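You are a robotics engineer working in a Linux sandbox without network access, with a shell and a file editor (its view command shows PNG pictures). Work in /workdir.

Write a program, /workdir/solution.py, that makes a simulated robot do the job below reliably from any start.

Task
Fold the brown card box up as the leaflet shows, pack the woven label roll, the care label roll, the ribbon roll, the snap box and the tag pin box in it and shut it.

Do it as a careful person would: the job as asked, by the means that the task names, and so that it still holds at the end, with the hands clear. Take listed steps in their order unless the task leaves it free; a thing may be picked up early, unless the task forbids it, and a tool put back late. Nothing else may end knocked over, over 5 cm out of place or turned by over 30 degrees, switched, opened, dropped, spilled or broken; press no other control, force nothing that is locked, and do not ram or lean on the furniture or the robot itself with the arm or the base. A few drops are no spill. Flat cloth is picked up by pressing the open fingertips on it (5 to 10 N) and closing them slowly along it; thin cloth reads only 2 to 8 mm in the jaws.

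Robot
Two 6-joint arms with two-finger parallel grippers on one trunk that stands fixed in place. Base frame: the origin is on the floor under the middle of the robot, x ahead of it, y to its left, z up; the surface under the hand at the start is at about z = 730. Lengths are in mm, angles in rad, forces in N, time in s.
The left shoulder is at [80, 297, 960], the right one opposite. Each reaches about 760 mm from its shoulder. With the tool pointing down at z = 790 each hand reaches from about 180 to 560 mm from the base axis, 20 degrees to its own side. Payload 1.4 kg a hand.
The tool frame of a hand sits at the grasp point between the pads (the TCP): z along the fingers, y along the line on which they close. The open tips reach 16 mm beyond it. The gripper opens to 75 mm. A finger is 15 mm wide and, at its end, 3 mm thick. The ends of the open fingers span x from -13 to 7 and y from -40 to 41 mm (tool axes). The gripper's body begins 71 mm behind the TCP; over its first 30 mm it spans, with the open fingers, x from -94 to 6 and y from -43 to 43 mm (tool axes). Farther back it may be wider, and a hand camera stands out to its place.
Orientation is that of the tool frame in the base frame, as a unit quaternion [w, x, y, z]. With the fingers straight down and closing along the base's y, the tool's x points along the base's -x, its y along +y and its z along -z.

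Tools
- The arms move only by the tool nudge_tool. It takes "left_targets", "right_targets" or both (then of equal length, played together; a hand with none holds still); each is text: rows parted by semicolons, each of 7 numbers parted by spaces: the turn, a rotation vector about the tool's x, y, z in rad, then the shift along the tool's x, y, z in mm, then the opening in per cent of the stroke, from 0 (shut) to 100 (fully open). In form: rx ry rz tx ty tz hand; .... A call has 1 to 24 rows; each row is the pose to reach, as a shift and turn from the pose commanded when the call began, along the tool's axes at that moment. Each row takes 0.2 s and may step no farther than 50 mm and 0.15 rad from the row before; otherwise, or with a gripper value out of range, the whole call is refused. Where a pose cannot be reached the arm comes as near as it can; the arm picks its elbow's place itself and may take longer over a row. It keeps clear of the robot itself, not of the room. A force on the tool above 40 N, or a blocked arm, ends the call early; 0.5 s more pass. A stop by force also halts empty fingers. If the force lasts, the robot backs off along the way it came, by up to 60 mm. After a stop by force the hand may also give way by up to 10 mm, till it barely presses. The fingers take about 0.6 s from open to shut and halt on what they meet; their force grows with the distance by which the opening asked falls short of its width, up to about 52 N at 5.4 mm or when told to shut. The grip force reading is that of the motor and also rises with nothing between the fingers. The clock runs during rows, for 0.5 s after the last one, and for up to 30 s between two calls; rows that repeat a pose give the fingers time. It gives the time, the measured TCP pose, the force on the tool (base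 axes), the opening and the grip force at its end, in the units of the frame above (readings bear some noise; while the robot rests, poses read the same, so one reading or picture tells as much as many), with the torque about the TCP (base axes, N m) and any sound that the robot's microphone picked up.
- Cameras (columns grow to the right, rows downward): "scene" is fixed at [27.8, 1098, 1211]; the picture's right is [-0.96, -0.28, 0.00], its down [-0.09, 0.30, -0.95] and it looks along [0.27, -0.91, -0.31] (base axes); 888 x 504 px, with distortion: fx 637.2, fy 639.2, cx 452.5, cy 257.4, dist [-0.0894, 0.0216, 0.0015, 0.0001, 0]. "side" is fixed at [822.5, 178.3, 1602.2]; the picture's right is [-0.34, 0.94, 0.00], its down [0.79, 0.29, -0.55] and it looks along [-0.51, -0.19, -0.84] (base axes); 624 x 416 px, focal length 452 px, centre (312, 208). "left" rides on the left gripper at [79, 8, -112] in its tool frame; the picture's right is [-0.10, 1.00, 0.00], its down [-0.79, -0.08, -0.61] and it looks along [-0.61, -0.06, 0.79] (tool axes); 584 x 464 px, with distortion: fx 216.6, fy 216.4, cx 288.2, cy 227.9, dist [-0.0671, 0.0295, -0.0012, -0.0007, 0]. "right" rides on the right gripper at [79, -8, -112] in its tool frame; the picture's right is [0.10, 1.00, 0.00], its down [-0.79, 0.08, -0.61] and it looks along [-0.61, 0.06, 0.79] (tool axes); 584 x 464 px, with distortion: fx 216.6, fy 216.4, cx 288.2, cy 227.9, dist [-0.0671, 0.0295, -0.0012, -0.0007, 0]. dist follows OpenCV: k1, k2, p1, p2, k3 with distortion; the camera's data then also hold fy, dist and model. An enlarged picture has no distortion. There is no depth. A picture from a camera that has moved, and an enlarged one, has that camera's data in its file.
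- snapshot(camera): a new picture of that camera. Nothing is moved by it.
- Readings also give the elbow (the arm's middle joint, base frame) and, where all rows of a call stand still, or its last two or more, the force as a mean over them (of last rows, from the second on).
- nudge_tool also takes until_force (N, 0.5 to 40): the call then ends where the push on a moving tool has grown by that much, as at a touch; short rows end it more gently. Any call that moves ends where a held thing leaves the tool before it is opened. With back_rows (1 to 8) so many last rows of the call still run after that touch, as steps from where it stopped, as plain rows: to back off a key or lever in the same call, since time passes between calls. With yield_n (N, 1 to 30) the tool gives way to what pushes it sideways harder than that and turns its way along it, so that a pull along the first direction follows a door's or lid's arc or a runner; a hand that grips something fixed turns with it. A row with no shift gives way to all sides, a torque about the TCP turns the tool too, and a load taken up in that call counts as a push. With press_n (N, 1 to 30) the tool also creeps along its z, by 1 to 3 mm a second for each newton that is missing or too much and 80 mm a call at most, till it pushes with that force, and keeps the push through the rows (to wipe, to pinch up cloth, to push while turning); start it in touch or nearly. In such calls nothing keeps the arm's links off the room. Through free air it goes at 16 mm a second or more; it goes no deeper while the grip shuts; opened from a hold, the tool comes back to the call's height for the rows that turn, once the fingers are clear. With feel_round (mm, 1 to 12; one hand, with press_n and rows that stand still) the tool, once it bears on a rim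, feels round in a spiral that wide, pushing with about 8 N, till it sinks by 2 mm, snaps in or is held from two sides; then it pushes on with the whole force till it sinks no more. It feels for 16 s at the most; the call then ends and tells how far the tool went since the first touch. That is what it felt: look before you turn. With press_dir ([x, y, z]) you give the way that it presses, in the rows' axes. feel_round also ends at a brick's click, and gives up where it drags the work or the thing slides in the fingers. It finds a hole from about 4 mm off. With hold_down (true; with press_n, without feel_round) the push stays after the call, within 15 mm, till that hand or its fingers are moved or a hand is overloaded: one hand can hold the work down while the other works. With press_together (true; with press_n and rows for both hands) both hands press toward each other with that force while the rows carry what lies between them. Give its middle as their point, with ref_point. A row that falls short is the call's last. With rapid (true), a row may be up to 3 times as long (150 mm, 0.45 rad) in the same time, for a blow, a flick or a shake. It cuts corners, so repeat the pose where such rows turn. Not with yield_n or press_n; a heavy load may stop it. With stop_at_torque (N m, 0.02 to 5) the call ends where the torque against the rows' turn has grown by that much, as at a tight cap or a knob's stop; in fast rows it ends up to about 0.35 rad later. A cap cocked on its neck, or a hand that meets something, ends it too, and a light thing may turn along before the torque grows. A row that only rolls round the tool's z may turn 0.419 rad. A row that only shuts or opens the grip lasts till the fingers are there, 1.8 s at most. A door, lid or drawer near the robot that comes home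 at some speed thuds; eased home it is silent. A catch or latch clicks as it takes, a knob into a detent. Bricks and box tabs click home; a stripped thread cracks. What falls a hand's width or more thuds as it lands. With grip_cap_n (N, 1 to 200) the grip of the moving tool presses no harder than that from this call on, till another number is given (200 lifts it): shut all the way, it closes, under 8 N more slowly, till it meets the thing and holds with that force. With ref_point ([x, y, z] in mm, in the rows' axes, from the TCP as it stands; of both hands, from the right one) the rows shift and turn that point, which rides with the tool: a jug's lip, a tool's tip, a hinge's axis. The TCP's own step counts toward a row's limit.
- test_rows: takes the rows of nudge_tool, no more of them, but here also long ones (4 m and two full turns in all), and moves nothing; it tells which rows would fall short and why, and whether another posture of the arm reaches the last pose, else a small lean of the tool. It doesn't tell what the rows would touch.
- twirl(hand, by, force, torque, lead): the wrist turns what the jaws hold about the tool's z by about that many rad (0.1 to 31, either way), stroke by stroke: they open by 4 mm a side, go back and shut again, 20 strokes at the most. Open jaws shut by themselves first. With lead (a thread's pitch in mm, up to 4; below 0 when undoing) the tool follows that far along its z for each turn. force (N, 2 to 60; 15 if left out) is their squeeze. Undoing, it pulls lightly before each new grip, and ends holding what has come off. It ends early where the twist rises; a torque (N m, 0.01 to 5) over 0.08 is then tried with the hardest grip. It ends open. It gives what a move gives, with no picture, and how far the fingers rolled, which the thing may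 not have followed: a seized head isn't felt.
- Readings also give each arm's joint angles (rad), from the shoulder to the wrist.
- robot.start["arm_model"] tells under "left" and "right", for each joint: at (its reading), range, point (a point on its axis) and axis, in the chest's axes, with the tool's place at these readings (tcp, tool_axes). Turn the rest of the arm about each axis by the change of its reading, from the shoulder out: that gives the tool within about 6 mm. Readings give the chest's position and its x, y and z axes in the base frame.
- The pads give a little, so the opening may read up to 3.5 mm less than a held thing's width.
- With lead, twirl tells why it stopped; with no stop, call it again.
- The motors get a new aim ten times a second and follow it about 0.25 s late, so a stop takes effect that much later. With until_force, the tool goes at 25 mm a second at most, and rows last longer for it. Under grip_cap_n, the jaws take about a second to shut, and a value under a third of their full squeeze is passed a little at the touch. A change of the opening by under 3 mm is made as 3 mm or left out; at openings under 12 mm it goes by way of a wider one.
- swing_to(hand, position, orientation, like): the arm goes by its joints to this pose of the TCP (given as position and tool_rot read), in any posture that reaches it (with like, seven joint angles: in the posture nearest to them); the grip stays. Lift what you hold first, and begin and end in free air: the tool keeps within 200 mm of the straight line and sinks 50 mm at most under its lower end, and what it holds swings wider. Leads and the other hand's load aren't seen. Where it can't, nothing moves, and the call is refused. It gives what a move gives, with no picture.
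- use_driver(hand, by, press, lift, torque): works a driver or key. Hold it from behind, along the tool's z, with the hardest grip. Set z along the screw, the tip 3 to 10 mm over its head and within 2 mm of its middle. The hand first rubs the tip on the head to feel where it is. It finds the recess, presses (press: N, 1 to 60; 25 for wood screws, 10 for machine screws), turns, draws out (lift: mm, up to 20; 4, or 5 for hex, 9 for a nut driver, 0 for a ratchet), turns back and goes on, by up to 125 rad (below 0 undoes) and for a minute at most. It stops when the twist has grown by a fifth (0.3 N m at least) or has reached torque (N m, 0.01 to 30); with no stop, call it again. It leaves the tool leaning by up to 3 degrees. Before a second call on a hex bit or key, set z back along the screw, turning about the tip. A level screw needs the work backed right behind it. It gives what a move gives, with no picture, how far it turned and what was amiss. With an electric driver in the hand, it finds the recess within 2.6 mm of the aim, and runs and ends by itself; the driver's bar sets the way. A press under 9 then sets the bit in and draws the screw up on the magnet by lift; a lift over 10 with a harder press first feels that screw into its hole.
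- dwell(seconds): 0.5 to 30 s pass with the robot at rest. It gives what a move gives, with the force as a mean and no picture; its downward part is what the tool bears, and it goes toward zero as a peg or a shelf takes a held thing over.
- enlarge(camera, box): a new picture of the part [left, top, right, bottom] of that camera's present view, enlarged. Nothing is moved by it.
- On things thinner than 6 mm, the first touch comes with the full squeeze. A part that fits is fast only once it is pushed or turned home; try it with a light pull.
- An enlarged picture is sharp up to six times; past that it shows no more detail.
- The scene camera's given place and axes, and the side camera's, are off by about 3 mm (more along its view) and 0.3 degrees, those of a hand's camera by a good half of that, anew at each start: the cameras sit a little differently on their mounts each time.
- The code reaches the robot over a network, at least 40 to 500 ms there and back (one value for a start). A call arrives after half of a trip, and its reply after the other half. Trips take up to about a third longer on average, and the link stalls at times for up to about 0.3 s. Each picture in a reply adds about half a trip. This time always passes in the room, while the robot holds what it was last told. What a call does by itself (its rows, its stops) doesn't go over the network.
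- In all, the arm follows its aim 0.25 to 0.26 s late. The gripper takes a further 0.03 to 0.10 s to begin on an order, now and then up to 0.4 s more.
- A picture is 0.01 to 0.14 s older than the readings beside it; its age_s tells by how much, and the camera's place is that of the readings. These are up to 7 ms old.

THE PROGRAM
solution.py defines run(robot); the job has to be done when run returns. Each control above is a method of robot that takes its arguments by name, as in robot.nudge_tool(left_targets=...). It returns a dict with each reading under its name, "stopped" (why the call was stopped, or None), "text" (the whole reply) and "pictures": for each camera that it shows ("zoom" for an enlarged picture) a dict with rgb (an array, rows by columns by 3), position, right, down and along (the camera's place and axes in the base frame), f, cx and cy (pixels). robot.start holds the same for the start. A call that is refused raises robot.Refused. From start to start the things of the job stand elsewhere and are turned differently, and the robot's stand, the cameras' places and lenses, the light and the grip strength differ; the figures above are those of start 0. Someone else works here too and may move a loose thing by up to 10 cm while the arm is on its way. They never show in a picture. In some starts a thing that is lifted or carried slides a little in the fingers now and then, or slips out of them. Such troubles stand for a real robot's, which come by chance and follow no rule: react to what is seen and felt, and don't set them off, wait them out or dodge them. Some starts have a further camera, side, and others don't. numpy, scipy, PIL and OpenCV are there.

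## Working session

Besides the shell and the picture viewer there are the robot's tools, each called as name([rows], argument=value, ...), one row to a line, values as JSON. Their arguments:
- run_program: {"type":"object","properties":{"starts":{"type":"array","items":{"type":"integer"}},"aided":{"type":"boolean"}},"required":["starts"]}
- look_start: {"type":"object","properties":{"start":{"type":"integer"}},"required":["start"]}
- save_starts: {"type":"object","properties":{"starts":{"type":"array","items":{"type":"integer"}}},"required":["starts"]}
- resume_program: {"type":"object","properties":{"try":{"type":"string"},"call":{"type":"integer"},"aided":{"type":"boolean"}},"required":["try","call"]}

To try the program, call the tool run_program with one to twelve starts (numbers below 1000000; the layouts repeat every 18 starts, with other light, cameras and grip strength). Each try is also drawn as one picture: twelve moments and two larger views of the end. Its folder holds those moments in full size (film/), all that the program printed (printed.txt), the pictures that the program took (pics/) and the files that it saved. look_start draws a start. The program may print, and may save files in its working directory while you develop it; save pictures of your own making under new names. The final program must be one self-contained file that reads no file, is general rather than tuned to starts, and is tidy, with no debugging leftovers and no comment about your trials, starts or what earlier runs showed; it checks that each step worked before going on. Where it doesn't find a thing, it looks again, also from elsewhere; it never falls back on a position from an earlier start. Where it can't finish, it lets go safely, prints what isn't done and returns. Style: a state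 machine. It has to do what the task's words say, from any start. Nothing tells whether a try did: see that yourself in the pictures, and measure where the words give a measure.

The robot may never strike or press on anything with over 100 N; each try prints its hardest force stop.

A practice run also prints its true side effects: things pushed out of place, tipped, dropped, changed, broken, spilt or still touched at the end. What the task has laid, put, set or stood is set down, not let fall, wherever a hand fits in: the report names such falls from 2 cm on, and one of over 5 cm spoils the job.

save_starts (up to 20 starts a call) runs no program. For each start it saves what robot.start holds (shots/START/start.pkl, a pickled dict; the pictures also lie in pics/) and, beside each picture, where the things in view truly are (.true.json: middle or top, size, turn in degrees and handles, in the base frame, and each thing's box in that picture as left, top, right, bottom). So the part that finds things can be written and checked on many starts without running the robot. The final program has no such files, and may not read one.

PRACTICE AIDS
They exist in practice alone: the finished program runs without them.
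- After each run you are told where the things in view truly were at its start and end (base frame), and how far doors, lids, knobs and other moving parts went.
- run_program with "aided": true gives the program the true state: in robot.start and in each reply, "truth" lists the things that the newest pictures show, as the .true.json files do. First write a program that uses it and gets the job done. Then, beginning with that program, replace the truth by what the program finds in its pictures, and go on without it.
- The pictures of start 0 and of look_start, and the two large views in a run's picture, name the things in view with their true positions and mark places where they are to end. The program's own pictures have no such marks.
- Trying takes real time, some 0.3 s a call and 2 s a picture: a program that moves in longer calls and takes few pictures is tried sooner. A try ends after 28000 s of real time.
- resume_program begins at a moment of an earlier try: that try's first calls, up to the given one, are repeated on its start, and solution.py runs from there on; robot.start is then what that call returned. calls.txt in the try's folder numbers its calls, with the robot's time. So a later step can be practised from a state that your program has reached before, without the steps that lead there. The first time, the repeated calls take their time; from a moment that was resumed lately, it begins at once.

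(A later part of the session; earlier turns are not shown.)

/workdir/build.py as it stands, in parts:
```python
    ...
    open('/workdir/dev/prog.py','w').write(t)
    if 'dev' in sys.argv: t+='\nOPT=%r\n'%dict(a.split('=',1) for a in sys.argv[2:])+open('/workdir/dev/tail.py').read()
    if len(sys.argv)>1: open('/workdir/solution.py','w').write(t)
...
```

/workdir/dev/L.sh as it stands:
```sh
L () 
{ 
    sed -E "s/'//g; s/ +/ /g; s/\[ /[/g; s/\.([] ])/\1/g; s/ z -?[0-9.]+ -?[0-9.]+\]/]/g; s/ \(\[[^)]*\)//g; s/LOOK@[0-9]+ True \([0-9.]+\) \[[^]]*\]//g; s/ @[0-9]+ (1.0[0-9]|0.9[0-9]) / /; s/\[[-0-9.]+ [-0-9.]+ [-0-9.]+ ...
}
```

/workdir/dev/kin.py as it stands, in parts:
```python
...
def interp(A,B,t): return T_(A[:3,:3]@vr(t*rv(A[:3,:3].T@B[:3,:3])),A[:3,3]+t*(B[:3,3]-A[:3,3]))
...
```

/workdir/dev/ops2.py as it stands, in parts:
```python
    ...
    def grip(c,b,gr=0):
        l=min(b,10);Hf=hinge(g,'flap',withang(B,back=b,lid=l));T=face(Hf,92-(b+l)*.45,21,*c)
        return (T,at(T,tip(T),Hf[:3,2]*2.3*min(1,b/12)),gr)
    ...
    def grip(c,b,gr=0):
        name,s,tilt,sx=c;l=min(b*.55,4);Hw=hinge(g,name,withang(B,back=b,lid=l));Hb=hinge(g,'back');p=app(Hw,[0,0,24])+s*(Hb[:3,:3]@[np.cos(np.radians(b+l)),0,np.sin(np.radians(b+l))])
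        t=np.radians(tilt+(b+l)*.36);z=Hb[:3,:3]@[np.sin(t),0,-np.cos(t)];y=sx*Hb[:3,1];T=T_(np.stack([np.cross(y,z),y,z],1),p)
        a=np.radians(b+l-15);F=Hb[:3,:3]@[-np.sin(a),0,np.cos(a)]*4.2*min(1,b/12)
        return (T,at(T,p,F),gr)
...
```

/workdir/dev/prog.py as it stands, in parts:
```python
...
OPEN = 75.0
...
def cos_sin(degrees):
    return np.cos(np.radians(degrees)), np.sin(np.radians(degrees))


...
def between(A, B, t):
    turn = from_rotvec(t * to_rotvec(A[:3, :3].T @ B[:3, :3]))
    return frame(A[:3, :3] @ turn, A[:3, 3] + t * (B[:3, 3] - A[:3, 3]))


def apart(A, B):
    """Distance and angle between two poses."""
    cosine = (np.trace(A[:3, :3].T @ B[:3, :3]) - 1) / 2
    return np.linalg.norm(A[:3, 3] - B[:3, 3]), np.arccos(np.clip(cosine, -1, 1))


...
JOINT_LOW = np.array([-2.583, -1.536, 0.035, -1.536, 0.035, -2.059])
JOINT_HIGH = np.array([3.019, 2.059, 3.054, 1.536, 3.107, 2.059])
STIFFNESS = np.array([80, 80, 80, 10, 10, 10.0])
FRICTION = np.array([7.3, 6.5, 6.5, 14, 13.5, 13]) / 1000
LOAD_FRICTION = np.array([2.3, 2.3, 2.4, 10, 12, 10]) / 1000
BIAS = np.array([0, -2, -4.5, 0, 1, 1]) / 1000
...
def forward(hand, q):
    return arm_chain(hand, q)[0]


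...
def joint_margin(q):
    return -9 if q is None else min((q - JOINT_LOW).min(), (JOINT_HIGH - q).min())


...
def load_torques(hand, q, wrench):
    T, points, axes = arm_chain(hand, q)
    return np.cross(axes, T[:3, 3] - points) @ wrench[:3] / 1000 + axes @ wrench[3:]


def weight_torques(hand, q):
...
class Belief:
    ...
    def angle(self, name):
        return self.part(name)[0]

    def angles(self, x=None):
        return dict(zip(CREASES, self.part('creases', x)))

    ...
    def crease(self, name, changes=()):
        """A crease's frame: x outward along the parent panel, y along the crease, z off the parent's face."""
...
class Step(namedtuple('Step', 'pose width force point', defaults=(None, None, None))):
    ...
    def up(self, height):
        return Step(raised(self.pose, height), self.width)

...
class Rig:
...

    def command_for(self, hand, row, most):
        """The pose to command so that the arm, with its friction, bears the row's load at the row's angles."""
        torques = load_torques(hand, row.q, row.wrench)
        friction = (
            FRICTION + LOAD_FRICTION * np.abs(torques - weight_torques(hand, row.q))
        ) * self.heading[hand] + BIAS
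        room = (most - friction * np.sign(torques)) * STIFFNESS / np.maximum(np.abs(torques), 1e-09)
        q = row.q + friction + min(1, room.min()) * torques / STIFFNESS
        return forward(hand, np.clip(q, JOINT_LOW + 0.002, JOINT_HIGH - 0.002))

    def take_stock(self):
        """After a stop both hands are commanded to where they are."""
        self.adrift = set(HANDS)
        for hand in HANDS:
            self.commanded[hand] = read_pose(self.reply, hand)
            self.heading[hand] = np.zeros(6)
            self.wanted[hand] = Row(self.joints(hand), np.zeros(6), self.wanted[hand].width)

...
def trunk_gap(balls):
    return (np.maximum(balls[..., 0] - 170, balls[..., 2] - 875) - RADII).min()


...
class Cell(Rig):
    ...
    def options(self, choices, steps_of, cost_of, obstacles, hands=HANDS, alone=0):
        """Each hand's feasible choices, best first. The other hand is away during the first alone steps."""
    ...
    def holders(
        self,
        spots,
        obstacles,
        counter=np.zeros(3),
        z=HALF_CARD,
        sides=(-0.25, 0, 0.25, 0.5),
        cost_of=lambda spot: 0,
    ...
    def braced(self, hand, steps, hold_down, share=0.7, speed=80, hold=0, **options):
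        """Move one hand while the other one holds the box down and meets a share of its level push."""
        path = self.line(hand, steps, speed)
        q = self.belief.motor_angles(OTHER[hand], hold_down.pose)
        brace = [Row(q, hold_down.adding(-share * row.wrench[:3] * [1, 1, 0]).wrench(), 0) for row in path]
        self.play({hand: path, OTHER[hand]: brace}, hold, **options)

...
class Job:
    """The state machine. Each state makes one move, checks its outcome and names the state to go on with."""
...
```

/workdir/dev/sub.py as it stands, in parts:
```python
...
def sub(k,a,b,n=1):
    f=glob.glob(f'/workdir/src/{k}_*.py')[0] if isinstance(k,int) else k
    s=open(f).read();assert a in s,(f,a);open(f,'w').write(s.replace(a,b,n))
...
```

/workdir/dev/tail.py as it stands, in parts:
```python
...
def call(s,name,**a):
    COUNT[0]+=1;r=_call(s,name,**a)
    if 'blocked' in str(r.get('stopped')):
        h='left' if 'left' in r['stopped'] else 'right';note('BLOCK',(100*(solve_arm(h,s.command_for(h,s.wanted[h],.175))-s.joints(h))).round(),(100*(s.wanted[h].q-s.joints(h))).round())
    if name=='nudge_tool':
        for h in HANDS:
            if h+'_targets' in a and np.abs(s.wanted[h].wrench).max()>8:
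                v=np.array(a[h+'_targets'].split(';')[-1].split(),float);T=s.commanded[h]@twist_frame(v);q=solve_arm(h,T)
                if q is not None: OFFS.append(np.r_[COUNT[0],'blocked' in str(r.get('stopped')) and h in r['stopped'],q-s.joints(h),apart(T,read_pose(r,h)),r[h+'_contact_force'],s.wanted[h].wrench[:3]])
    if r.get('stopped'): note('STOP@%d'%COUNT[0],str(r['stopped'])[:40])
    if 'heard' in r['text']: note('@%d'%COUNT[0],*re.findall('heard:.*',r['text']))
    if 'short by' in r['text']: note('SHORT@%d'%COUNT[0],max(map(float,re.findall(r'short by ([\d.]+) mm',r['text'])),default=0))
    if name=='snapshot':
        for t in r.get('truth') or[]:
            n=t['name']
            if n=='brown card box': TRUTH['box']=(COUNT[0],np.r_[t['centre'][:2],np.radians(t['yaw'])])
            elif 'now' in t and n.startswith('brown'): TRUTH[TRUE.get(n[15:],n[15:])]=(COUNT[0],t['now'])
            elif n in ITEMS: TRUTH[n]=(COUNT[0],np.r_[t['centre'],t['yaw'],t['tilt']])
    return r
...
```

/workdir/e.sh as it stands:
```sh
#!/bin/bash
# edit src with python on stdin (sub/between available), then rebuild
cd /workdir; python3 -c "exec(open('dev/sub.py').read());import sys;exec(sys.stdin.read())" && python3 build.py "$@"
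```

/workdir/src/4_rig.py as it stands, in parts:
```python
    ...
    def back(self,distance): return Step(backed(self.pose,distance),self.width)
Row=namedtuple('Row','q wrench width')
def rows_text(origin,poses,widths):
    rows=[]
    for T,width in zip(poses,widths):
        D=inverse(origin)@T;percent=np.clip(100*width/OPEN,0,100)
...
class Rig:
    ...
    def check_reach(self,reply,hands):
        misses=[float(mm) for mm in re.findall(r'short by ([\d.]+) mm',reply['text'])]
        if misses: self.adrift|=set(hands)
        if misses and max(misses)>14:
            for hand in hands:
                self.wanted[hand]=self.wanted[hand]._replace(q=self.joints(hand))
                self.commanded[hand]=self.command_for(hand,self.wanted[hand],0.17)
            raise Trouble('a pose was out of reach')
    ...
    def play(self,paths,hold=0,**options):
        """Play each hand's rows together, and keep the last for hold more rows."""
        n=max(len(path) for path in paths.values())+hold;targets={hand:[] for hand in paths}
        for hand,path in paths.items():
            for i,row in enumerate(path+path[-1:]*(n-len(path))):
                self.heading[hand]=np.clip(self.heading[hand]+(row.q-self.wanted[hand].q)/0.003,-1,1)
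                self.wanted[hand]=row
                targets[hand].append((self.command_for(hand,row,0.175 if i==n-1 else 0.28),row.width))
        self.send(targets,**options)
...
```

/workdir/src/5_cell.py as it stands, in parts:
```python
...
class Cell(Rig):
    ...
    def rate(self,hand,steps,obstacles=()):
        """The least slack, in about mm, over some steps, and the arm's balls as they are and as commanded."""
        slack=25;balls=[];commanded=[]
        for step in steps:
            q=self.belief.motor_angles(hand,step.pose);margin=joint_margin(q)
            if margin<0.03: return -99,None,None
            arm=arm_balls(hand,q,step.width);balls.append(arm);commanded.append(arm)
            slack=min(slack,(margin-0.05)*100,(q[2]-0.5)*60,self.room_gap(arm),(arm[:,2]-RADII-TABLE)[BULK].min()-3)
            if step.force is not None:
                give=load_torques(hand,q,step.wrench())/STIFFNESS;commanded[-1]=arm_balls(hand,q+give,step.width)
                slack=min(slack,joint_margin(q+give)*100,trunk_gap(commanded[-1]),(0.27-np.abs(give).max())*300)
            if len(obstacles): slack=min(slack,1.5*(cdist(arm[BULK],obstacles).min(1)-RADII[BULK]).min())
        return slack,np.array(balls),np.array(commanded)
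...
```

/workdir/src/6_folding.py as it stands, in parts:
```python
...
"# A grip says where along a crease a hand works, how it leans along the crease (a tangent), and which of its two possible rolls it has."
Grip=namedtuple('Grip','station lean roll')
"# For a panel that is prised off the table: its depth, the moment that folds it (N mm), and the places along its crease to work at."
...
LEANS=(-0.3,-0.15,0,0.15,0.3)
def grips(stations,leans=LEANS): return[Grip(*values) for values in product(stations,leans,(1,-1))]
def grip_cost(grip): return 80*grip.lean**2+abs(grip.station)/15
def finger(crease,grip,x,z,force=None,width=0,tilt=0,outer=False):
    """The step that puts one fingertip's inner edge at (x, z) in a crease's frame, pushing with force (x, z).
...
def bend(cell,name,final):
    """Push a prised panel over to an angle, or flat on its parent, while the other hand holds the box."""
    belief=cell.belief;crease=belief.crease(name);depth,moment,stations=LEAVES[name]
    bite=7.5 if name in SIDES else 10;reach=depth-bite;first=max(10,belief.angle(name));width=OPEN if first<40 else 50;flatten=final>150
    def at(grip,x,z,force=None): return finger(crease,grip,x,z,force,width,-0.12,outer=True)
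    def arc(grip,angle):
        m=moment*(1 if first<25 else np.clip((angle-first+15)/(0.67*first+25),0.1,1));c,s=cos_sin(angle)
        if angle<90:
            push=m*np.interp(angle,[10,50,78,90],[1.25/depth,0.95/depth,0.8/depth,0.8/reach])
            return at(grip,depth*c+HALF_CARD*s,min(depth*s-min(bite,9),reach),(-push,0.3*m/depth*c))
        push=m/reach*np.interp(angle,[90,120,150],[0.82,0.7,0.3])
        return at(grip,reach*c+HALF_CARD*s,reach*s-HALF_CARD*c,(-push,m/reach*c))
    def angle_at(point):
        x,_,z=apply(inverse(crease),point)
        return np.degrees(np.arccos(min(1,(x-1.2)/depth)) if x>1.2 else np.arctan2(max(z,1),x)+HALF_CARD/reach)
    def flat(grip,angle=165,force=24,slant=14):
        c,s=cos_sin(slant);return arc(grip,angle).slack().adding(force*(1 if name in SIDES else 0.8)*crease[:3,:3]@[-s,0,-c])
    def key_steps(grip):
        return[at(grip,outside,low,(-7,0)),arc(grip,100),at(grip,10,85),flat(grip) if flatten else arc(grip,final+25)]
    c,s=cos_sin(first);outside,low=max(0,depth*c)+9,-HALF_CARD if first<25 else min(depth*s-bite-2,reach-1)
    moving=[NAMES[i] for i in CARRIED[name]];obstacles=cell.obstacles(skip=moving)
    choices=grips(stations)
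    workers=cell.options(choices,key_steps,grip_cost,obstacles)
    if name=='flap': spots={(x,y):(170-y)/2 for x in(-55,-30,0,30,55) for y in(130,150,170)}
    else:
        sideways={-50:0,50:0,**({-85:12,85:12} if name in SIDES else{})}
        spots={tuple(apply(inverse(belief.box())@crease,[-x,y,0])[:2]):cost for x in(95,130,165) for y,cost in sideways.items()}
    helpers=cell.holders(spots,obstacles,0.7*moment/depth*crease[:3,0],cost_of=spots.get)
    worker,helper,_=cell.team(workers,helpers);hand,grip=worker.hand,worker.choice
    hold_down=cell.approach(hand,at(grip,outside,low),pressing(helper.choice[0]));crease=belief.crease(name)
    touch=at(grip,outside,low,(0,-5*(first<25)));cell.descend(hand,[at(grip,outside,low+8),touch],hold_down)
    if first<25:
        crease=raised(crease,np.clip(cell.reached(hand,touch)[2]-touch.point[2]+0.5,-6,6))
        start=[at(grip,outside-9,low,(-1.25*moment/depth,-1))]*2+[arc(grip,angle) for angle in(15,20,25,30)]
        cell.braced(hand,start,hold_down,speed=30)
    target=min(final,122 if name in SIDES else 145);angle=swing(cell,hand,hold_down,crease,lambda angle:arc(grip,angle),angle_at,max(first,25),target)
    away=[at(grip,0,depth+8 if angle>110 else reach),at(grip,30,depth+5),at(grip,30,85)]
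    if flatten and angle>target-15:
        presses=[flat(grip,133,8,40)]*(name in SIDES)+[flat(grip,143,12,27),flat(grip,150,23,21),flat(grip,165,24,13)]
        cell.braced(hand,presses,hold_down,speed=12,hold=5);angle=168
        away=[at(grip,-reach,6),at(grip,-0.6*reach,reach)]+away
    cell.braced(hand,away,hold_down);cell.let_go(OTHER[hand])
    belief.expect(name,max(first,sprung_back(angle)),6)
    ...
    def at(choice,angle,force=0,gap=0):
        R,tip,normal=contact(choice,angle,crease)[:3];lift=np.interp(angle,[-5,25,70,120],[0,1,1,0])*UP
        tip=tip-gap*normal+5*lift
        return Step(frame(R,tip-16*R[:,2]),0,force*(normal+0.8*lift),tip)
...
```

run_program(starts=[1], aided=true)

```text
start 1: the program ran to its end; ended at 108 s after 52 calls; force stops 0; side effects: none; picture: runs/076_start1/film.png
truly, at the start (base frame, mm): brown card box middle [360.0, 204.0, 731.0], turned 172.0 degrees; woven label roll middle [483.0, -118.0, 739.0], turned -84.0 degrees; brown card box inside top [359.0, 202.0, 733.0], turned 172.0 degrees; care label roll middle [565.0, -11.0, 740.0], turned 88.0 degrees; ribbon roll middle [514.0, 71.0, 738.0], turned -3.0 degrees; snap box middle [567.0, 251.0, 740.0], turned -143.0 degrees; tag pin box middle [640.0, 373.0, 740.0], turned 1.0 degrees; brown card box lid flap middle [323.0, -46.0, 731.0], turned to 0.0 degrees (shut 90.0, open 0.0); brown card box right lid wing middle [226.0, 46.0, 731.0], turned to 0.0 degrees (shut 90.0, open 0.0); brown card box lid middle [334.0, 32.0, 731.0], turned to -0.0 degrees (shut 90.0, open 0.0); brown card box right front ear middle [255.0, 312.0, 731.0], turned to -0.0 degrees (shut 90.0, open 0.0); brown card box right side middle [242.0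, 221.0, 731.0], turned to 0.0 degrees (shut 90.0, open 0.0); brown card box front wall middle [373.0, 292.0, 731.0], turned to -0.0 degrees (shut 90.0, open 0.0); brown card box wall top middle [377.0, 318.0, 731.0], turned to -0.0 degrees (shut 90.0, open 0.0); brown card box inner wall middle [380.0, 343.0, 731.0], turned to 0.0 degrees (shut 90.0, open 0.0); brown card box right back ear middle [229.0, 133.0, 731.0], turned to 0.0 degrees (shut 90.0, open 0.0)
truly, at the end (base frame, mm): brown card box middle [360.0, 204.0, 731.0], turned 172.0 degrees; woven label roll middle [483.0, -118.0, 739.0], turned -84.0 degrees; brown card box inside top [359.0, 202.0, 733.0], turned 172.0 degrees; care label roll middle [565.0, -11.0, 740.0], turned 88.0 degrees; ribbon roll middle [514.0, 71.0, 738.0], turned -3.0 degrees; snap box middle [567.0, 251.0, 740.0], turned -143.0 degrees; tag pin box middle [640.0, 373.0, 740.0], turned 1.0 degrees; brown card box right front ear middle [255.0, 312.0, 731.0], turned to -0.0 degrees (shut 90.0, open 0.0); brown card box right side middle [242.0, 221.0, 731.0], turned to 0.0 degrees (shut 90.0, open 0.0); brown card box front wall middle [373.0, 292.0, 731.0], turned to -0.0 degrees (shut 90.0, open 0.0); brown card box wall top middle [377.0, 318.0, 731.0], turned to -0.0 degrees (shut 90.0, open 0.0); brown card box inner wall middle [380.0, 343.0, 731.0], turned to 0.0 degrees (shut 90.0, open 0.0); brown card box left lid wing middle [441.0, 14.0, 731.0], turned to 0.0 degrees (shut 90.0, open 0.0); brown card box lid flap middle [323.0, -46.0, 731.0], turned to 0.0 degrees (shut 90.0, open 0.0); brown card box right back ear middle [229.0, 133.0, 731.0], turned to 0.0 degrees (shut 90.0, open 0.0); brown card box back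 wall middle [347.0, 115.0, 731.0], turned to -0.0 degrees (shut 90.0, open 0.0)
truly, parts that move: brown card box lid flap turns from 90 (shut) to 0 (open) degrees: 0 at the start, 0 to 0 on the way, 0 at the end; brown card box right lid wing turns from 90 (shut) to 0 (open) degrees: 0 at the start, 0 to 0 on the way, 0 at the end; brown card box lid turns from 90 (shut) to 0 (open) degrees: -0 at the start, -0 to -0 on the way, -0 at the end; brown card box right front ear turns from 90 (shut) to 0 (open) degrees: -0 at the start, -0 to -0 on the way, -0 at the end; brown card box right side turns from 90 (shut) to 0 (open) degrees: 0 at the start, 0 to 0 on the way, 0 at the end; brown card box front wall turns from 90 (shut) to 0 (open) degrees: -0 at the start, -0 to -0 on the way, -0 at the end; brown card box wall top turns from 90 (shut) to 0 (open) degrees: -0 at the start, -0 to -0 on the way, -0 at the end; brown card box inner wall turns from 90 (shut) to 0 (open) degrees: 0 at the start, 0 to 0 on the way, 0 at the end
(0, 8, -20) [  2.   5.   2. -15. -14.   2.] 37 0.16 
(0, 11, -20) [  2.   6.   1. -16. -20.   3.] 47 0.22 
(0, 13, -20) [  3.   5.   2. -17. -23.   3.] 54 0.25 
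(0, 15, -22) [  4.   6.   2. -19. -27.   4.] 62 0.29 
(9, 0, -20) [ -0.   4.  -2. -34.   2.  -2.] 83 0.32 
(11, 0, -20) [ -0.   4.  -2. -39.   3.  -2.] 97 0.38 
(13, 0, -20) [ -0.   3.  -2. -45.   3.  -2.] 114 0.45 
(-5, 0, -20) [ 0.  7.  5.  2. -1. -1.] 47 0.14 
(-7, 0, -20) [ 0.  7.  6.  6. -2. -0.] 61 0.20 
(-9, 0, -20) [ 0.  8.  8. 10. -2. -0.] 76 0.26 
(-11, 0, -20) [ 0.  9.  8. 15. -3. -0.] 91 0.32 
(0, 0, -22) [ -1.  11.   5. -11.   0.  -1.] 61 0.05 
(0, 0, -25) [ -0.  12.   6. -12.   0.  -0.] 69 0.06 
(-3, 0, -22) [-0. 12.  6. -2. -0. -0.] 71 0.15 
(-5, 0, -22) [-0. 12.  7.  2. -0. -0.] 80 0.21 
(0, 11, -22) [  4.  10.   5. -14. -19.   3.] 73 0.19
```

```bash
cd /workdir && grep '^(' runs/076_start1/printed.txt | cut -c1-120 | head -24
```

```text
(0, 8, -20) [  2.   5.   2. -15. -14.   2.] 37 0.16 
(0, 11, -20) [  2.   6.   1. -16. -20.   3.] 47 0.22 
(0, 13, -20) [  3.   5.   2. -17. -23.   3.] 54 0.25 
(0, 15, -22) [  4.   6.   2. -19. -27.   4.] 62 0.29 
(9, 0, -20) [ -0.   4.  -2. -34.   2.  -2.] 83 0.32 
(11, 0, -20) [ -0.   4.  -2. -39.   3.  -2.] 97 0.38 
(13, 0, -20) [ -0.   3.  -2. -45.   3.  -2.] 114 0.45 
(-5, 0, -20) [ 0.  7.  5.  2. -1. -1.] 47 0.14 
(-7, 0, -20) [ 0.  7.  6.  6. -2. -0.] 61 0.20 
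(-9, 0, -20) [ 0.  8.  8. 10. -2. -0.] 76 0.26 
(-11, 0, -20) [ 0.  9.  8. 15. -3. -0.] 91 0.32 
(0, 0, -22) [ -1.  11.   5. -11.   0.  -1.] 61 0.05 
(0, 0, -25) [ -0.  12.   6. -12.   0.  -0.] 69 0.06 
(-3, 0, -22) [-0. 12.  6. -2. -0. -0.] 71 0.15 
(-5, 0, -22) [-0. 12.  7.  2. -0. -0.] 80 0.21 
(0, 11, -22) [  4.  10.   5. -14. -19.   3.] 73 0.19 
```

```bash
cd /workdir
./e.sh dev until=ears extra=x_direct.py <<'E'
between(4,"    def command_for(","    def take_stock",'''    def command_for(self,hand,row):
        """The pose to command so that the arm, with its friction, bears the row's load at the row's angles."""
        torques=load_torques(hand,row.q,row.wrench);give=torques/STIFFNESS
        friction=(FRICTION+LOAD_FRICTION*np.abs(torques-weight_torques(hand,row.q)))*self.heading[hand]+BIAS
        lead=apart(forward(hand,row.q+friction+give),forward(hand,row.q))[0]
        q=row.q+friction+give/max(1,lead/MOST_LEAD,np.abs(give).max()/0.45)
        return forward(hand,np.clip(q,JOINT_LOW+0.002,JOINT_HIGH-0.002))
''')
sub(4,"self.command_for(hand,self.wanted[hand],0.17)","self.command_for(hand,self.wanted[hand])")
sub(4,"for i,row in enumerate(path+path[-1:]*(n-len(path))):","for row in path+path[-1:]*(n-len(path)):")
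sub(4,"self.command_for(hand,row,0.175 if i==n-1 else 0.28)","self.command_for(hand,row)")
sub(4,"Row=namedtuple('Row','q wrench width')\n","""Row=namedtuple('Row','q wrench width')
"# An arm whose command is much farther ahead of it than this counts as blocked."
MOST_LEAD=132
""")
sub(5,"""                slack=min(slack,joint_margin(q+give)*100,trunk_gap(commanded[-1]),(0.27-np.abs(give).max())*300)
""","""                lead=np.linalg.norm(commanded[-1][0]-arm[0])
                slack=min(slack,joint_margin(q+give)*100,trunk_gap(commanded[-1]),(MOST_LEAD+20-lead)/2)
""")
sub('dev/tail.py',"s.command_for(h,s.wanted[h],.175)","s.command_for(h,s.wanted[h])")
sub(6,"""Grip=namedtuple('Grip','station lean roll')""","""Grip=namedtuple('Grip','station lean roll tilt',defaults=[0])""")
sub(6,"""def grips(stations,leans=LEANS): return[Grip(*values) for values in product(stations,leans,(1,-1))]""","""def grips(stations,leans=LEANS,tilts=(0,)): return[Grip(*values) for values in product(stations,leans,(1,-1),tilts)]""")
sub(6,"""    def at(grip,x,z,force=None): return finger(crease,grip,x,z,force,width,-0.12,outer=True)
    def arc(grip,angle):
        m=moment*(1 if first<25 else np.clip((angle-first+15)/(0.67*first+25),0.1,1));c,s=cos_sin(angle)
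        if angle<90:
            push=m*np.interp(angle,[10,50,78,90],[1.25/depth,0.95/depth,0.8/depth,0.8/reach])
""","""    def at(grip,x,z,force=None):
        return finger(crease,grip,x,z,force,width,-np.interp(x/depth,[0.4,0.9],[0.12,grip.tilt]),outer=True)
    def heave(grip,angle):
        \"\"\"While the panel is low, it is friction on its edge that takes it up.\"\"\"
        c,s=cos_sin(angle);push=np.interp(angle,[15,35],[2.3,1.25]);lift=(min(1,(angle-first+2)/14)-push*s)/c
        return at(grip,depth*c,low+depth*(s-cos_sin(first)[1]),moment/depth*np.array([-push,lift]))
    def arc(grip,angle):
        m=moment*(1 if first<25 else np.clip((angle-first+15)/(0.67*first+25),0.1,1));c,s=cos_sin(angle)
        if angle<90:
            push=m*np.interp(angle,[10,50,78,90],[1.45/depth,1/depth,0.8/depth,0.8/reach])
""")
sub(6,"first=max(10,belief.angle(name));width=OPEN if first<40","first=max(0,belief.angle(name));width=OPEN if first<40")
sub(6,"return[at(grip,outside,low,(-7,0)),arc(grip,100)","return[heave(grip,first) if first<25 else at(grip,outside,low,(-7,0)),arc(grip,100)")
sub(6,"""    choices=grips(stations)
    workers=cell.options(choices,key_steps,grip_cost,obstacles)
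""","""    choices=grips(stations,tilts=(0.12,0.22,0.35) if first<25 else(0.12,))
    workers=cell.options(choices,key_steps,lambda grip:grip_cost(grip)-25*grip.tilt,obstacles)
""")
sub(6,"helpers=cell.holders(spots,obstacles,0.7*moment/depth*crease[:3,0],cost_of=spots.get)","helpers=cell.holders(spots,obstacles,1.2*moment/depth*crease[:3,0],cost_of=spots.get)")
sub(6,"""        start=[at(grip,outside-9,low,(-1.25*moment/depth,-1))]*2+[arc(grip,angle) for angle in(15,20,25,30)]
        cell.braced(hand,start,hold_down,speed=30)
""","""        shove=[at(grip,outside-9,low,(-part*moment/depth,-2.5)) for part in(0.8,1.6,2.3,2.3,2.3)]
        cell.braced(hand,shove+[heave(grip,angle) for angle in np.arange(first,36,2.5)],hold_down,0.55,30)
""")
sub(6,"angle_at,max(first,25),target)","angle_at,max(first,35),target)")
open('dev/x_direct.py','w').write('''
def prise(cell,name): return True
_rl=Job.raise_leaf
def raise_leaf(s,name,*a):
    s.prised.add(name);_rl(s,name,*a)
Job.raise_leaf=raise_leaf
''')
E
sed -i 's/Grip=namedtuple(.Grip.,.station lean roll tilt/&/' src/6_folding.py; sed -i "s/^\"# A grip says where along a crease a hand works, how it leans along the crease (a tangent), and which of its two possible rolls it has.\"/\"# A grip says where along a crease a hand works, how it leans along the crease (a tangent), which of its two possible rolls it has, and how far it tilts to get under a panel's edge.\"/" src/6_folding.py; python3 build.py dev until=ears calls=190 extra=x_direct.py; OMP_NUM_THREADS=1 python3 dev/dry.py 15 | grep -E 'bend|Err|==' | cut -c1-150
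```

```text
3216 lines; long: [1043, 1171, 2550]
3216 lines; long: [1043, 1171, 2550]
> bend right side 170 R s25 (25,-0.15,1,0.35) L s23 ([471 116 747 z -0.2 -0.4],16.6) gap31
> bend left side 170 L s3 (0,-0.3,1,0.12) R s25 ([367 -71 746 z 0.1 0.6],20.6) gap32
> bend left side 170 L s5 (25,-0.3,1,0.12) R s25 ([407 -66 747 z -0.3 0.4],16.6) gap36
> bend right wing 170 R s14 (26,-0.15,-1,0.35) L s-12 ([487 -88 746 z 0.0 -0.6],8) gap23
> bend left wing 170 R s19 (0,0.15,1,0.12) L s8 ([360 -97 747 z 0.4 -0.2],6.65) gap31
> bend flap 125 R s25 (55,0.15,-1,0.35) L s5 ([346 -103 747 z 0.3 -0.4],24.6) gap26
== 15: calls 443 rows 2953 pics 118 cpu 33 edge 326
```

```bash
cd /workdir && cat dev/scan.py | head -40; sed -n 1,200p dev/dry.py | cut -c1-160 | head -40
```

```text
"""python3 dev/scan.py yaw part: planner slack for each op over box poses"""
import sys;A=sys.argv[1:];sys.argv=sys.argv[:1];__name__='x';exec(open('/workdir/dev/dry.py').read())
class Done(Exception): pass
def stop(*a,**k): raise Done
Cell.travel=stop;flush=lambda:LINE.clear()
def ops(near,far):
    a={}
    def st(**k): a.update({x.replace('_',' '):v for x,v in k.items()})
    for s in(near,far):
        yield s[0]+'Sp',dict(a),lambda c:prise(c,s+' side');a[s+' side']=8
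        yield s[0]+'Sb',dict(a),lambda c:bend(c,s+' side',170);a[s+' side']=87
    for e in EARS:
        yield ''.join(w[0] for w in e.split()),dict(a),lambda c:fold_ear(c,e,140 if'front'in e else 160);a[e]=80 if'front'in e else 94
    for s in(near,far): yield s[0]+'Set',dict(a),lambda c:set_panel(c,s+' side',95,90)
    yield'lift',dict(a),lambda c:lift_front(c,True);st(front=45,top=5)
    yield'roll',dict(a),roll_front;st(front=89,top=86,inner=93)
    for s in(near,far):
        yield s[0]+'Wp',dict(a),lambda c:prise(c,s+' wing');a[s+' wing']=8
        yield s[0]+'Wb',dict(a),lambda c:bend(c,s+' wing',170);a[s+' wing']=94
    yield'Fp',dict(a),lambda c:prise(c,'flap');st(flap=8)
    yield'Fb',dict(a),lambda c:bend(c,'flap',95);st(flap=65)
    yield'lb',dict(a),lift_back;st(back=27)
    yield'rb',dict(a),lambda c:Lid(c).take_up(False);st(back=46)
    yield'shut',dict(a),lambda c:Lid(c).take_up(True)
poses=eval(A[0]);only=A[1].split(',') if len(A)>1 else None;head=True
for x,y,yaw in poses:
    j=fresh(4);c=j.cell;c.near_edge=200;c.far_bound=700;c.left_bound=260;c.right_bound=-430;row=[];names=[]
    for n,a,f in ops(*(('right','left') if np.cos(np.radians(yaw))<0 else('left','right'))):
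        if only and n not in only: continue
        c.belief.expect('box',[x,y,np.radians(yaw)],1);c.belief.expect('creases',[a.get(k,0) for k in CREASES],1);SLACKS.clear()
        try: f(c)
        except Done: v=min(SLACKS)
        except Trouble: v=-99
        row.append('%4.0f'%v);names.append('%4s'%n)
    if head: print(' '*12,*names);head=False
    print('%4d%4d%4d'%(x,y,yaw),*row,flush=True)
"""python3 dev/dry.py N...: kinematic dry run of dev/prog.py with perfect sight"""
import sys,pickle,json,glob,traceback,time
exec(compile(open('/workdir/dev/prog.py').read(),'/workdir/dev/prog.py','exec'));exec(open('/workdir/dev/hooks.py').read())
def things(n):
    return{t['name']:t for f in sorted(glob.glob(f'/workdir/shots/{n}/pics/*.true.json')) for t in json.load(open(f))['things']}
class Fake:
    class Refused(Exception): pass
    def __init__(s,n):
        s.start=pickle.load(open(f'/workdir/shots/{n}/start.pkl','rb'));s.things=things(n);s.rows=s.calls=s.pics=0
        s.items={k:frame(rot_z(np.radians(t['yaw'])),[*t['centre'][:2],TABLE]) for k,t in s.things.items() if k in ITEMS}
def call(s,name,**a):
    f=s.robot;f.calls+=1;r=dict(s.reply,stopped=None,text='')
    for h in HANDS:
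        if h+'_targets' in a: f.rows+=a[h+'_targets'].count(';')/(1+(OTHER[h]+'_targets' in a))+1
        q=s.wanted[h].q;T=forward(h,q);w=s.wanted[h].width
        r.update({h+'_position':T[:3,3],h+'_tool_rot':np.roll(Rotation.from_matrix(T[:3,:3]).as_quat(),1),h+'_joint angles':np.insert(q,2,0),h+'_gripper_width':
    if a.get('grip_cap_n')==11: s.clicks=2
    s.reply=r;return r
Rig.call=call
class P:
    joints=None;camera='scene';reported=frame(p=[400,0,1000])
def snapshot(s,c): s.robot.pics+=1;return P
Rig.snapshot=snapshot
Belief.fit=lambda *a,**k:1
Belief.locate=lambda s,*a:(np.r_[F.things['brown card box']['centre'][:2],np.radians(F.things['brown card box']['yaw'])],1)
Cell.measure=lambda *a:True
is_held=lambda *a:True
def spot_items(cell,p,names,*a): return{n:(1.3,F.items[n]) for n in names}
around(None,'set_down',lambda r,cell,*a:F.items.update(cell.places()))
def fresh(n):
    global F;F=Fake(n);return Job(F)
if __name__=='__main__':
    for n in map(int,sys.argv[1:]):
        t=time.time();j=fresh(n)
        try: j.run()
        except GiveUp as e: flush();print('GIVEUP',e)
        except Exception: flush();print(''.join(traceback.format_exc().splitlines(True)[-8:]))
        flush();print(f'== {n}: calls {F.calls} rows {F.rows:.0f} pics {F.pics} cpu {time.time()-t:.0f} edge {j.cell.near_edge:.0f}')
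```

run_program(starts=[15,7,11], aided=true)

```text
start 15: the program ran to its end; ended at 367 s after 196 calls; force stops 2, the hardest at 40 N; side effects: none; picture: runs/077_start15/film.png
truly, at the start (base frame, mm): brown card box middle [483.0, 127.0, 731.0], turned 164.0 degrees; woven label roll middle [568.0, -239.0, 739.0], turned 81.0 degrees; brown card box inside top [482.0, 126.0, 733.0], turned 164.0 degrees; care label roll middle [622.0, -61.0, 740.0], turned 75.0 degrees; ribbon roll middle [673.0, 123.0, 738.0], turned 0.0 degrees; snap box middle [687.0, 231.0, 740.0], turned 176.0 degrees; tag pin box middle [679.0, 311.0, 740.0], turned 26.0 degrees; brown card box right lid wing middle [329.0, -11.0, 731.0], turned to 0.0 degrees (shut 90.0, open 0.0); brown card box lid flap middle [412.0, -115.0, 731.0], turned to 0.0 degrees (shut 90.0, open 0.0); brown card box right front ear middle [394.0, 249.0, 731.0], turned to -0.0 degrees (shut 90.0, open 0.0); brown card box lid middle [434.0, -39.0, 731.0], turned to -0.0 degrees (shut 90.0, open 0.0); brown card box right side middle [368.0, 161.0, 731.0], turned to 0.0 degrees (shut 90.0, open 0.0); brown card box right back ear middle [344.0, 75.0, 731.0], turned to 0.0 degrees (shut 90.0, open 0.0); brown card box back wall middle [458.0, 42.0, 731.0], turned to -0.0 degrees (shut 90.0, open 0.0); brown card box front wall middle [508.0, 213.0, 731.0], turned to -0.0 degrees (shut 90.0, open 0.0); brown card box left lid wing middle [538.0, -72.0, 731.0], turned to 0.0 degrees (shut 90.0, open 0.0)
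truly, at the end (base frame, mm): brown card box middle [501.0, 24.0, 732.0], turned -166.0 degrees; woven label roll middle [418.0, -314.0, 739.0], turned 172.0 degrees; brown card box inside top [502.0, 22.0, 733.0], turned -166.0 degrees; care label roll middle [514.0, -314.0, 740.0], turned 45.0 degrees; ribbon roll middle [673.0, 123.0, 738.0], turned 0.0 degrees; snap box middle [687.0, 231.0, 740.0], turned 176.0 degrees; tag pin box middle [679.0, 311.0, 740.0], turned 26.0 degrees; brown card box inner wall middle [466.0, 160.0, 732.0], turned to 0.1 degrees (shut 90.0, open 0.0); brown card box wall top middle [472.0, 135.0, 732.0], turned to 0.5 degrees (shut 90.0, open 0.0); brown card box front wall middle [479.0, 110.0, 732.0], turned to -0.0 degrees (shut 90.0, open 0.0); brown card box right back ear middle [408.0, -92.0, 732.0], turned to 0.2 degrees (shut 90.0, open 0.0); brown card box right lid wing middle [440.0, -174.0, 732.0], turned to 0.3 degrees (shut 90.0, open 0.0); brown card box back wall middle [524.0, -63.0, 732.0], turned to -0.0 degrees (shut 90.0, open 0.0); brown card box lid middle [545.0, -144.0, 732.0], turned to 0.0 degrees (shut 90.0, open 0.0); brown card box right front ear middle [363.0, 83.0, 732.0], turned to 0.7 degrees (shut 90.0, open 0.0); brown card box right side middle [386.0, -6.0, 732.0], turned to 0.2 degrees (shut 90.0, open 0.0)
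truly, parts that move: brown card box right lid wing turns from 90 (shut) to 0 (open) degrees: 0 at the start, 0 to 0.3 on the way, 0.3 at the end; brown card box lid flap turns from 90 (shut) to 0 (open) degrees: 0 at the start, 0 to 0.4 on the way, 0.4 at the end; brown card box right front ear turns from 90 (shut) to 0 (open) degrees: -0 at the start, -0 to 0.7 on the way, 0.7 at the end; brown card box lid turns from 90 (shut) to 0 (open) degrees: -0 at the start, -0 to 0.1 on the way, 0 at the end; brown card box right side turns from 90 (shut) to 0 (open) degrees: 0 at the start, -0.1 to 0.2 on the way, 0.2 at the end; brown card box right back ear turns from 90 (shut) to 0 (open) degrees: 0 at the start, 0 to 0.2 on the way, 0.2 at the end; brown card box back wall turns from 90 (shut) to 0 (open) degrees: -0 at the start, -0.3 to 0.1 on the way, -0 at the end; brown card box front wall turns from 90 (shut) to 0 (open) degrees: -0 at the start, -0.1 to -0 on the way, -0 at the end

start 7: the program ran to its end; ended at 337 s after 194 calls; force stops 2, the hardest at 40 N; side effects: none; picture: runs/077_start7/film.png
truly, at the start (base frame, mm): brown card box middle [428.0, -28.0, 731.0], turned -174.0 degrees; woven label roll middle [641.0, 102.0, 739.0], turned -88.0 degrees; brown card box inside top [428.0, -30.0, 733.0], turned -174.0 degrees; care label roll middle [599.0, -294.0, 740.0], turned 52.0 degrees; ribbon roll middle [630.0, -89.0, 738.0], turned 119.0 degrees; snap box middle [524.0, 220.0, 740.0], turned 90.0 degrees; tag pin box middle [632.0, -18.0, 740.0], turned 92.0 degrees; brown card box right back ear middle [319.0, -129.0, 731.0], turned to 0.0 degrees (shut 90.0, open 0.0); brown card box right lid wing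 middle [338.0, -215.0, 731.0], turned to 0.0 degrees (shut 90.0, open 0.0); brown card box right front ear middle [300.0, 50.0, 731.0], turned to -0.0 degrees (shut 90.0, open 0.0); brown card box back wall middle [437.0, -117.0, 731.0], turned to -0.0 degrees (shut 90.0, open 0.0); brown card box inner wall middle [413.0, 111.0, 731.0], turned to 0.0 degrees (shut 90.0, open 0.0); brown card box lid middle [446.0, -201.0, 731.0], turned to -0.0 degrees (shut 90.0, open 0.0); brown card box wall top middle [415.0, 86.0, 731.0], turned to -0.0 degrees (shut 90.0, open 0.0); brown card box front wall middle [418.0, 60.0, 731.0], turned to -0.0 degrees (shut 90.0, open 0.0); brown card box right side middle [309.0, -41.0, 731.0], turned to 0.0 degrees (shut 90.0, open 0.0)
truly, at the end (base frame, mm): brown card box middle [474.0, 21.0, 732.0], turned -166.0 degrees; woven label roll middle [641.0, 102.0, 739.0], turned -88.0 degrees; brown card box inside top [474.0, 19.0, 733.0], turned -166.0 degrees; care label roll middle [599.0, -294.0, 740.0], turned 52.0 degrees; ribbon roll middle [451.0, -332.0, 738.0], turned 123.0 degrees; snap box middle [606.0, 222.0, 740.0], turned 31.0 degrees; tag pin box middle [531.0, -371.0, 740.0], turned 1.0 degrees; brown card box wall top middle [447.0, 132.0, 732.0], turned to 0.7 degrees (shut 90.0, open 0.0); brown card box inner wall middle [441.0, 157.0, 732.0], turned to 0.2 degrees (shut 90.0, open 0.0); brown card box front wall middle [453.0, 107.0, 732.0], turned to -0.0 degrees (shut 90.0, open 0.0); brown card box right back ear middle [379.0, -94.0, 732.0], turned to 0.3 degrees (shut 90.0, open 0.0); brown card box right lid wing middle [410.0, -176.0, 732.0], turned to 0.3 degrees (shut 90.0, open 0.0); brown card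 box back wall middle [495.0, -66.0, 732.0], turned to 0.0 degrees (shut 90.0, open 0.0); brown card box lid middle [515.0, -148.0, 732.0], turned to -0.0 degrees (shut 90.0, open 0.0); brown card box right front ear middle [337.0, 82.0, 732.0], turned to 0.4 degrees (shut 90.0, open 0.0); brown card box right side middle [358.0, -7.0, 732.0], turned to 0.0 degrees (shut 90.0, open 0.0)
truly, parts that move: brown card box right back ear turns from 90 (shut) to 0 (open) degrees: 0 at the start, 0 to 0.4 on the way, 0.3 at the end; brown card box right lid wing turns from 90 (shut) to 0 (open) degrees: 0 at the start, 0 to 0.4 on the way, 0.3 at the end; brown card box right front ear turns from 90 (shut) to 0 (open) degrees: -0 at the start, -0 to 0.4 on the way, 0.4 at the end; brown card box back wall turns from 90 (shut) to 0 (open) degrees: -0 at the start, -0.2 to 0.1 on the way, 0 at the end; brown card box inner wall turns from 90 (shut) to 0 (open) degrees: 0 at the start, 0 to 0.2 on the way, 0.2 at the end; brown card box lid turns from 90 (shut) to 0 (open) degrees: -0 at the start, -0 to 0.2 on the way, -0 at the end; brown card box wall top turns from 90 (shut) to 0 (open) degrees: -0 at the start, -0.2 to 0.7 on the way, 0.7 at the end; brown card box front wall turns from 90 (shut) to 0 (open) degrees: -0 at the start, -0.1 to 0.1 on the way, -0 at the end

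start 11: the program ran to its end; ended at 472 s after 231 calls; force stops 3, the hardest at 40 N; side effects: none; picture: runs/077_start11/film.png
truly, at the start (base frame, mm): brown card box middle [371.0, 11.0, 731.0], turned -30.0 degrees; woven label roll middle [589.0, -211.0, 739.0], turned 108.0 degrees; brown card box inside top [372.0, 13.0, 733.0], turned -30.0 degrees; care label roll middle [623.0, -112.0, 740.0], turned -11.0 degrees; ribbon roll middle [588.0, 33.0, 738.0], turned -110.0 degrees; snap box middle [656.0, 255.0, 740.0], turned 94.0 degrees; tag pin box middle [681.0, 131.0, 740.0], turned -29.0 degrees; brown card box inner wall middle [301.0, -110.0, 731.0], turned to 0.0 degrees (shut 90.0, open 0.0); brown card box wall top middle [314.0, -88.0, 731.0], turned to -0.0 degrees (shut 90.0, open 0.0); brown card box front wall middle [327.0, -66.0, 731.0], turned to -0.0 degrees (shut 90.0, open 0.0); brown card box right front ear middle [429.0, -128.0, 731.0], turned to -0.0 degrees (shut 90.0, open 0.0); brown card box left back ear middle [312.0, 148.0, 731.0], turned to 0.0 degrees (shut 90.0, open 0.0); brown card box left front ear middle [222.0, -9.0, 731.0], turned to -0.0 degrees (shut 90.0, open 0.0); brown card box left lid wing middle [365.0, 218.0, 731.0], turned to 0.0 degrees (shut 90.0, open 0.0); brown card box left side middle [268.0, 71.0, 731.0], turned to 0.0 degrees (shut 90.0, open 0.0); brown card box back wall middle [416.0, 89.0, 731.0], turned to -0.0 degrees (shut 90.0, open 0.0)
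truly, at the end (base frame, mm): brown card box middle [398.0, -32.0, 732.0], turned -1.0 degrees; woven label roll middle [589.0, -211.0, 739.0], turned 108.0 degrees; brown card box inside top [398.0, -30.0, 733.0], turned -1.0 degrees; care label roll middle [623.0, -112.0, 740.0], turned -11.0 degrees; ribbon roll middle [497.0, -243.0, 738.0], turned -140.0 degrees; snap box middle [656.0, 255.0, 740.0], turned 94.0 degrees; tag pin box middle [681.0, 131.0, 740.0], turned -29.0 degrees; brown card box wall top middle [395.0, -147.0, 732.0], turned to -0.1 degrees (shut 90.0, open 0.0); brown card box inner wall middle [395.0, -172.0, 732.0], turned to 0.1 degrees (shut 90.0, open 0.0); brown card box front wall middle [396.0, -121.0, 732.0], turned to 0.0 degrees (shut 90.0, open 0.0); brown card box lid middle [403.0, 142.0, 732.0], turned to 0.3 degrees (shut 90.0, open 0.0); brown card box back wall middle [401.0, 58.0, 731.0], turned to 0.0 degrees (shut 90.0, open 0.0); brown card box left front ear middle [277.0, -120.0, 732.0], turned to 0.4 degrees (shut 90.0, open 0.0); brown card box left lid wing middle [294.0, 147.0, 732.0], turned to 0.8 degrees (shut 90.0, open 0.0); brown card box left back ear middle [282.0, 60.0, 732.0], turned to 0.9 degrees (shut 90.0, open 0.0); brown card box lid flap middle [405.0, 221.0, 732.0], turned to 0.2 degrees (shut 90.0, open 0.0)
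truly, parts that move: brown card box inner wall turns from 90 (shut) to 0 (open) degrees: 0 at the start, 0 to 0.1 on the way, 0.1 at the end; brown card box wall top turns from 90 (shut) to 0 (open) degrees: -0 at the start, -0.1 to 1.1 on the way, -0.1 at the end; brown card box front wall turns from 90 (shut) to 0 (open) degrees: -0 at the start, -0.1 to 11.7 on the way, 0 at the end; brown card box right front ear turns from 90 (shut) to 0 (open) degrees: -0 at the start, -0 to 11.2 on the way, 0.7 at the end; brown card box left back ear turns from 90 (shut) to 0 (open) degrees: 0 at the start, 0 to 1 on the way, 0.9 at the end; brown card box left front ear turns from 90 (shut) to 0 (open) degrees: -0 at the start, -0 to 10.5 on the way, 0.4 at the end; brown card box left lid wing turns from 90 (shut) to 0 (open) degrees: 0 at the start, 0 to 0.8 on the way, 0.8 at the end; brown card box left side turns from 90 (shut) to 0 (open) degrees: 0 at the start, -0.1 to 12.3 on the way, 0.6 at the end
```

```bash
cd /workdir && . dev/L.sh; for s in 15 7 11; do echo == $s; L runs/077_start$s 170 | grep -vE 'pick_up|set_down|hold|search'; done
```

```text
== 15
 [0] 486,127,164  
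[65]> slide_box  L s25 ((0,-140),left,0.25,0,9) R s25 ((0,200),right,0,0,9) gap68  479,37,180 
> bend right side 170 R s25 (25,-0.15,1,0.35) L s17 gap31 STOP@82 stopped in row 7 (right hand): the force
sides: stopped: stopped in row 7 (right hand): the force on the tool passed its limit at 40 N (the readings are from after the stop); the commanded pose is now the measur
> withdraw  478,35,180 rs=2/0 rfe=-0/0 rbe=-0/0
[91]> bend right side 170 R s25 (25,-0.15,1,0.35) L s15 gap36 STOP@95 stopped in row 7 (right hand): the force
sides: stopped: stopped in row 7 (right hand): the force on the tool passed its limit at 40 N (the readings are from after the stop); the commanded pose is now the measur
> withdraw  477,35,180 rs=2/0 rfe=0/0 rbe=-0/0
[104]> bend right side 170 R s25 (25,-0.3,1,0.35) L s25 gap29  485,34,183  rs=2 rfe=-0/0 rbe=-0/0
[118]> bend right side 170 R s25 (25,-0.15,1,0.35) L s15 gap35  493,34,186 rs=3 rfe=-1/0 rbe=-1/0
[132]> bend right side 170 R s25 (0,-0.15,1,0.35) L s8 gap31  504,27,191 rs=2/0 rfe=-1/0 rbe=-1/0
[146]> slide_box  L s25 ((0,-140),left,0,0,9) R s25 ((0,200),right,0.25,0,9) gap205  492,25,188 
> bend right side 170 R s22 (25,-0.15,1,0.35) L s16 gap34  501,24,192  rs=4/0 rfe=-1/0 rbe=-2/0
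[171]> slide_box  L s25 ((0,-140),left,0,0,9) R s25 ((0,165),right,0.25,0,9) gap167  491,25,189 
> bend right side 170 R s25 (25,0,1,0.35) L s9 gap39  502,18,194  rs=3/0 rfe=1/1 rbe=-1/0
[196]stopped at 196
== 7
 [0] 428,-31,-174 
[61]> slide_box  L s25 ((0,-140),left,0,0,9) R s25 ((0,200),right,0,0,9) gap123  458,22,-175 
> bend right side 170 R s25 (25,-0.15,1,0.35) L s22 gap30 STOP@76 stopped in row 7 (right hand): the force
sides: stopped: stopped in row 7 (right hand): the force on the tool passed its limit at 40 N (the readings are from after the stop); the commanded pose is now the measur
> withdraw  457,22,-176 rs=-0/0 rfe=2/0 rbe=1/0
[85]> bend right side 170 R s25 (25,-0.15,1,0.35) L s8 gap31  466,15,-169 rs=5 rfe=0/0 rbe=-2/0
[99]> slide_box  L s25 ((0,-140),left,0,0,9) R s25 ((45,200),right,0,0,9) gap177  460,26,-173 
> bend right side 170 R s25 (25,-0.15,1,0.35) L s22 gap28  470,20,-168 rs=2/0 rfe=1/0 rbe=-0/0
> slide_box  L s25 ((0,-140),left,0,0,9) R s25 ((0,200),right,0.25,0,9) gap204  461,25,-173 
> bend right side 170 R s25 (25,-0.15,1,0.35) L s22 gap27 STOP@157 stopped in row 7 (right hand): the force
sides: stopped: stopped in row 7 (right hand): the force on the tool passed its limit at 40 N (the readings are from after the stop); the commanded pose is now the measur
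> withdraw  461,24,-173 rs=-0/0 rfe=2/0 rbe=2/0
[166]> bend right side 170 R s24 (25,-0.15,1,0.35) L s22 gap29  467,25,-170 rs=2 rfe=1/0 rbe=0/0
[180]> bend right side 170 R s25 (25,0,1,0.35) L s10 gap34  474,21,-166 rs=-1/0 rfe=2/0 rbe=1/0
[194]stopped at 194
== 11
 [0] 375,11,-30 
[33]> slide_box  R s25 ((0,-140),right,0,0,9) L s25 ((0,200),left,0,0,9) gap102  373,-23,-11 
> slide_box  R s25 ((0,-140),right,0,0,9) L s25 ((0,200),left,0,0,9) gap171  377,-25,-7 
> bend left side 170 R s25 (25,-0.15,1,0.12) L s22 gap32  387,-28,-1 ls=3 lfe=-0/0 lbe=1/0
[69]> bend left side 170 L s25 (-25,0,-1,0.12) R s25 gap39  397,-21,-5 ls=-1/0 lfe=1/1 lbe=5/0
[84]> bend left side 170 L s25 (0,0.15,-1,0.22) R s18 gap33 STOP@88 stopped in row 7 (left hand): the force 
sides: stopped: stopped in row 7 (left hand): the force on the tool passed its limit at 40 N (the readings are from after the stop); the commanded pose is now the measure
> withdraw  397,-21,-5 ls=-0 lfe=1/1 lbe=4/0
[97]> bend left side 170 L s25 (-25,0.15,-1,0.22) R s20 gap37  404,-14,-12 ls=0/0 lfe=0/1 lbe=12/0
[111]> slide_box  R s25 ((0,-140),right,0,0.25,9) L s25 ((0,200),left,0,0.25,9) gap212  382,-24,-5 lbe=12
> bend left side 170 R s25 (25,-0.15,1,0.22) L s16 gap40 STOP@126 stopped in row 7 (right hand): the force
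sides: stopped: stopped in row 7 (right hand): the force on the tool passed its limit at 40 N (the readings are from after the stop); the commanded pose is now the measur
> withdraw  383,-26,-5 ls=-1 lfe=2/1 lbe=2/0
[135]> bend left side 170 R s25 (25,-0.15,1,0.12) L s22 gap32  392,-31,1 ls=-1 lfe=2/1 lbe=2/1
[149]> bend left side 170 L s24 (0,0.15,-1,0.22) R s23 gap41  399,-25,-3 ls=3 lfe=-0/1 lbe=1/1
[163]> bend left side 170 L s25 (-25,0.15,-1,0.22) R s25 gap35 STOP@167 stopped in row 7 (left hand): the force 
sides: stopped: stopped in row 7 (left hand): the force on the tool passed its limit at 40 N (the readings are from after the stop); the commanded pose is now the measure
> withdraw  399,-25,-3 ls=3 lfe=0/1 lbe=1/1
[176]> bend left side 170 L s25 (0,0.15,-1,0.22) R s25 gap34  411,-17,-9  ls=1/0 lfe=1/1 lbe=4/1
> slide_box  R s25 ((0,-140),right,0,0,9) L s25 ((0,200),left,0,0,9) gap167  386,-24,-6 
> bend left side 170 R s25 (25,-0.15,1,0.22) L s21 gap32  396,-28,0 ls=-0 lfe=2/0 lbe=2/1
[231]stopped at 231
```

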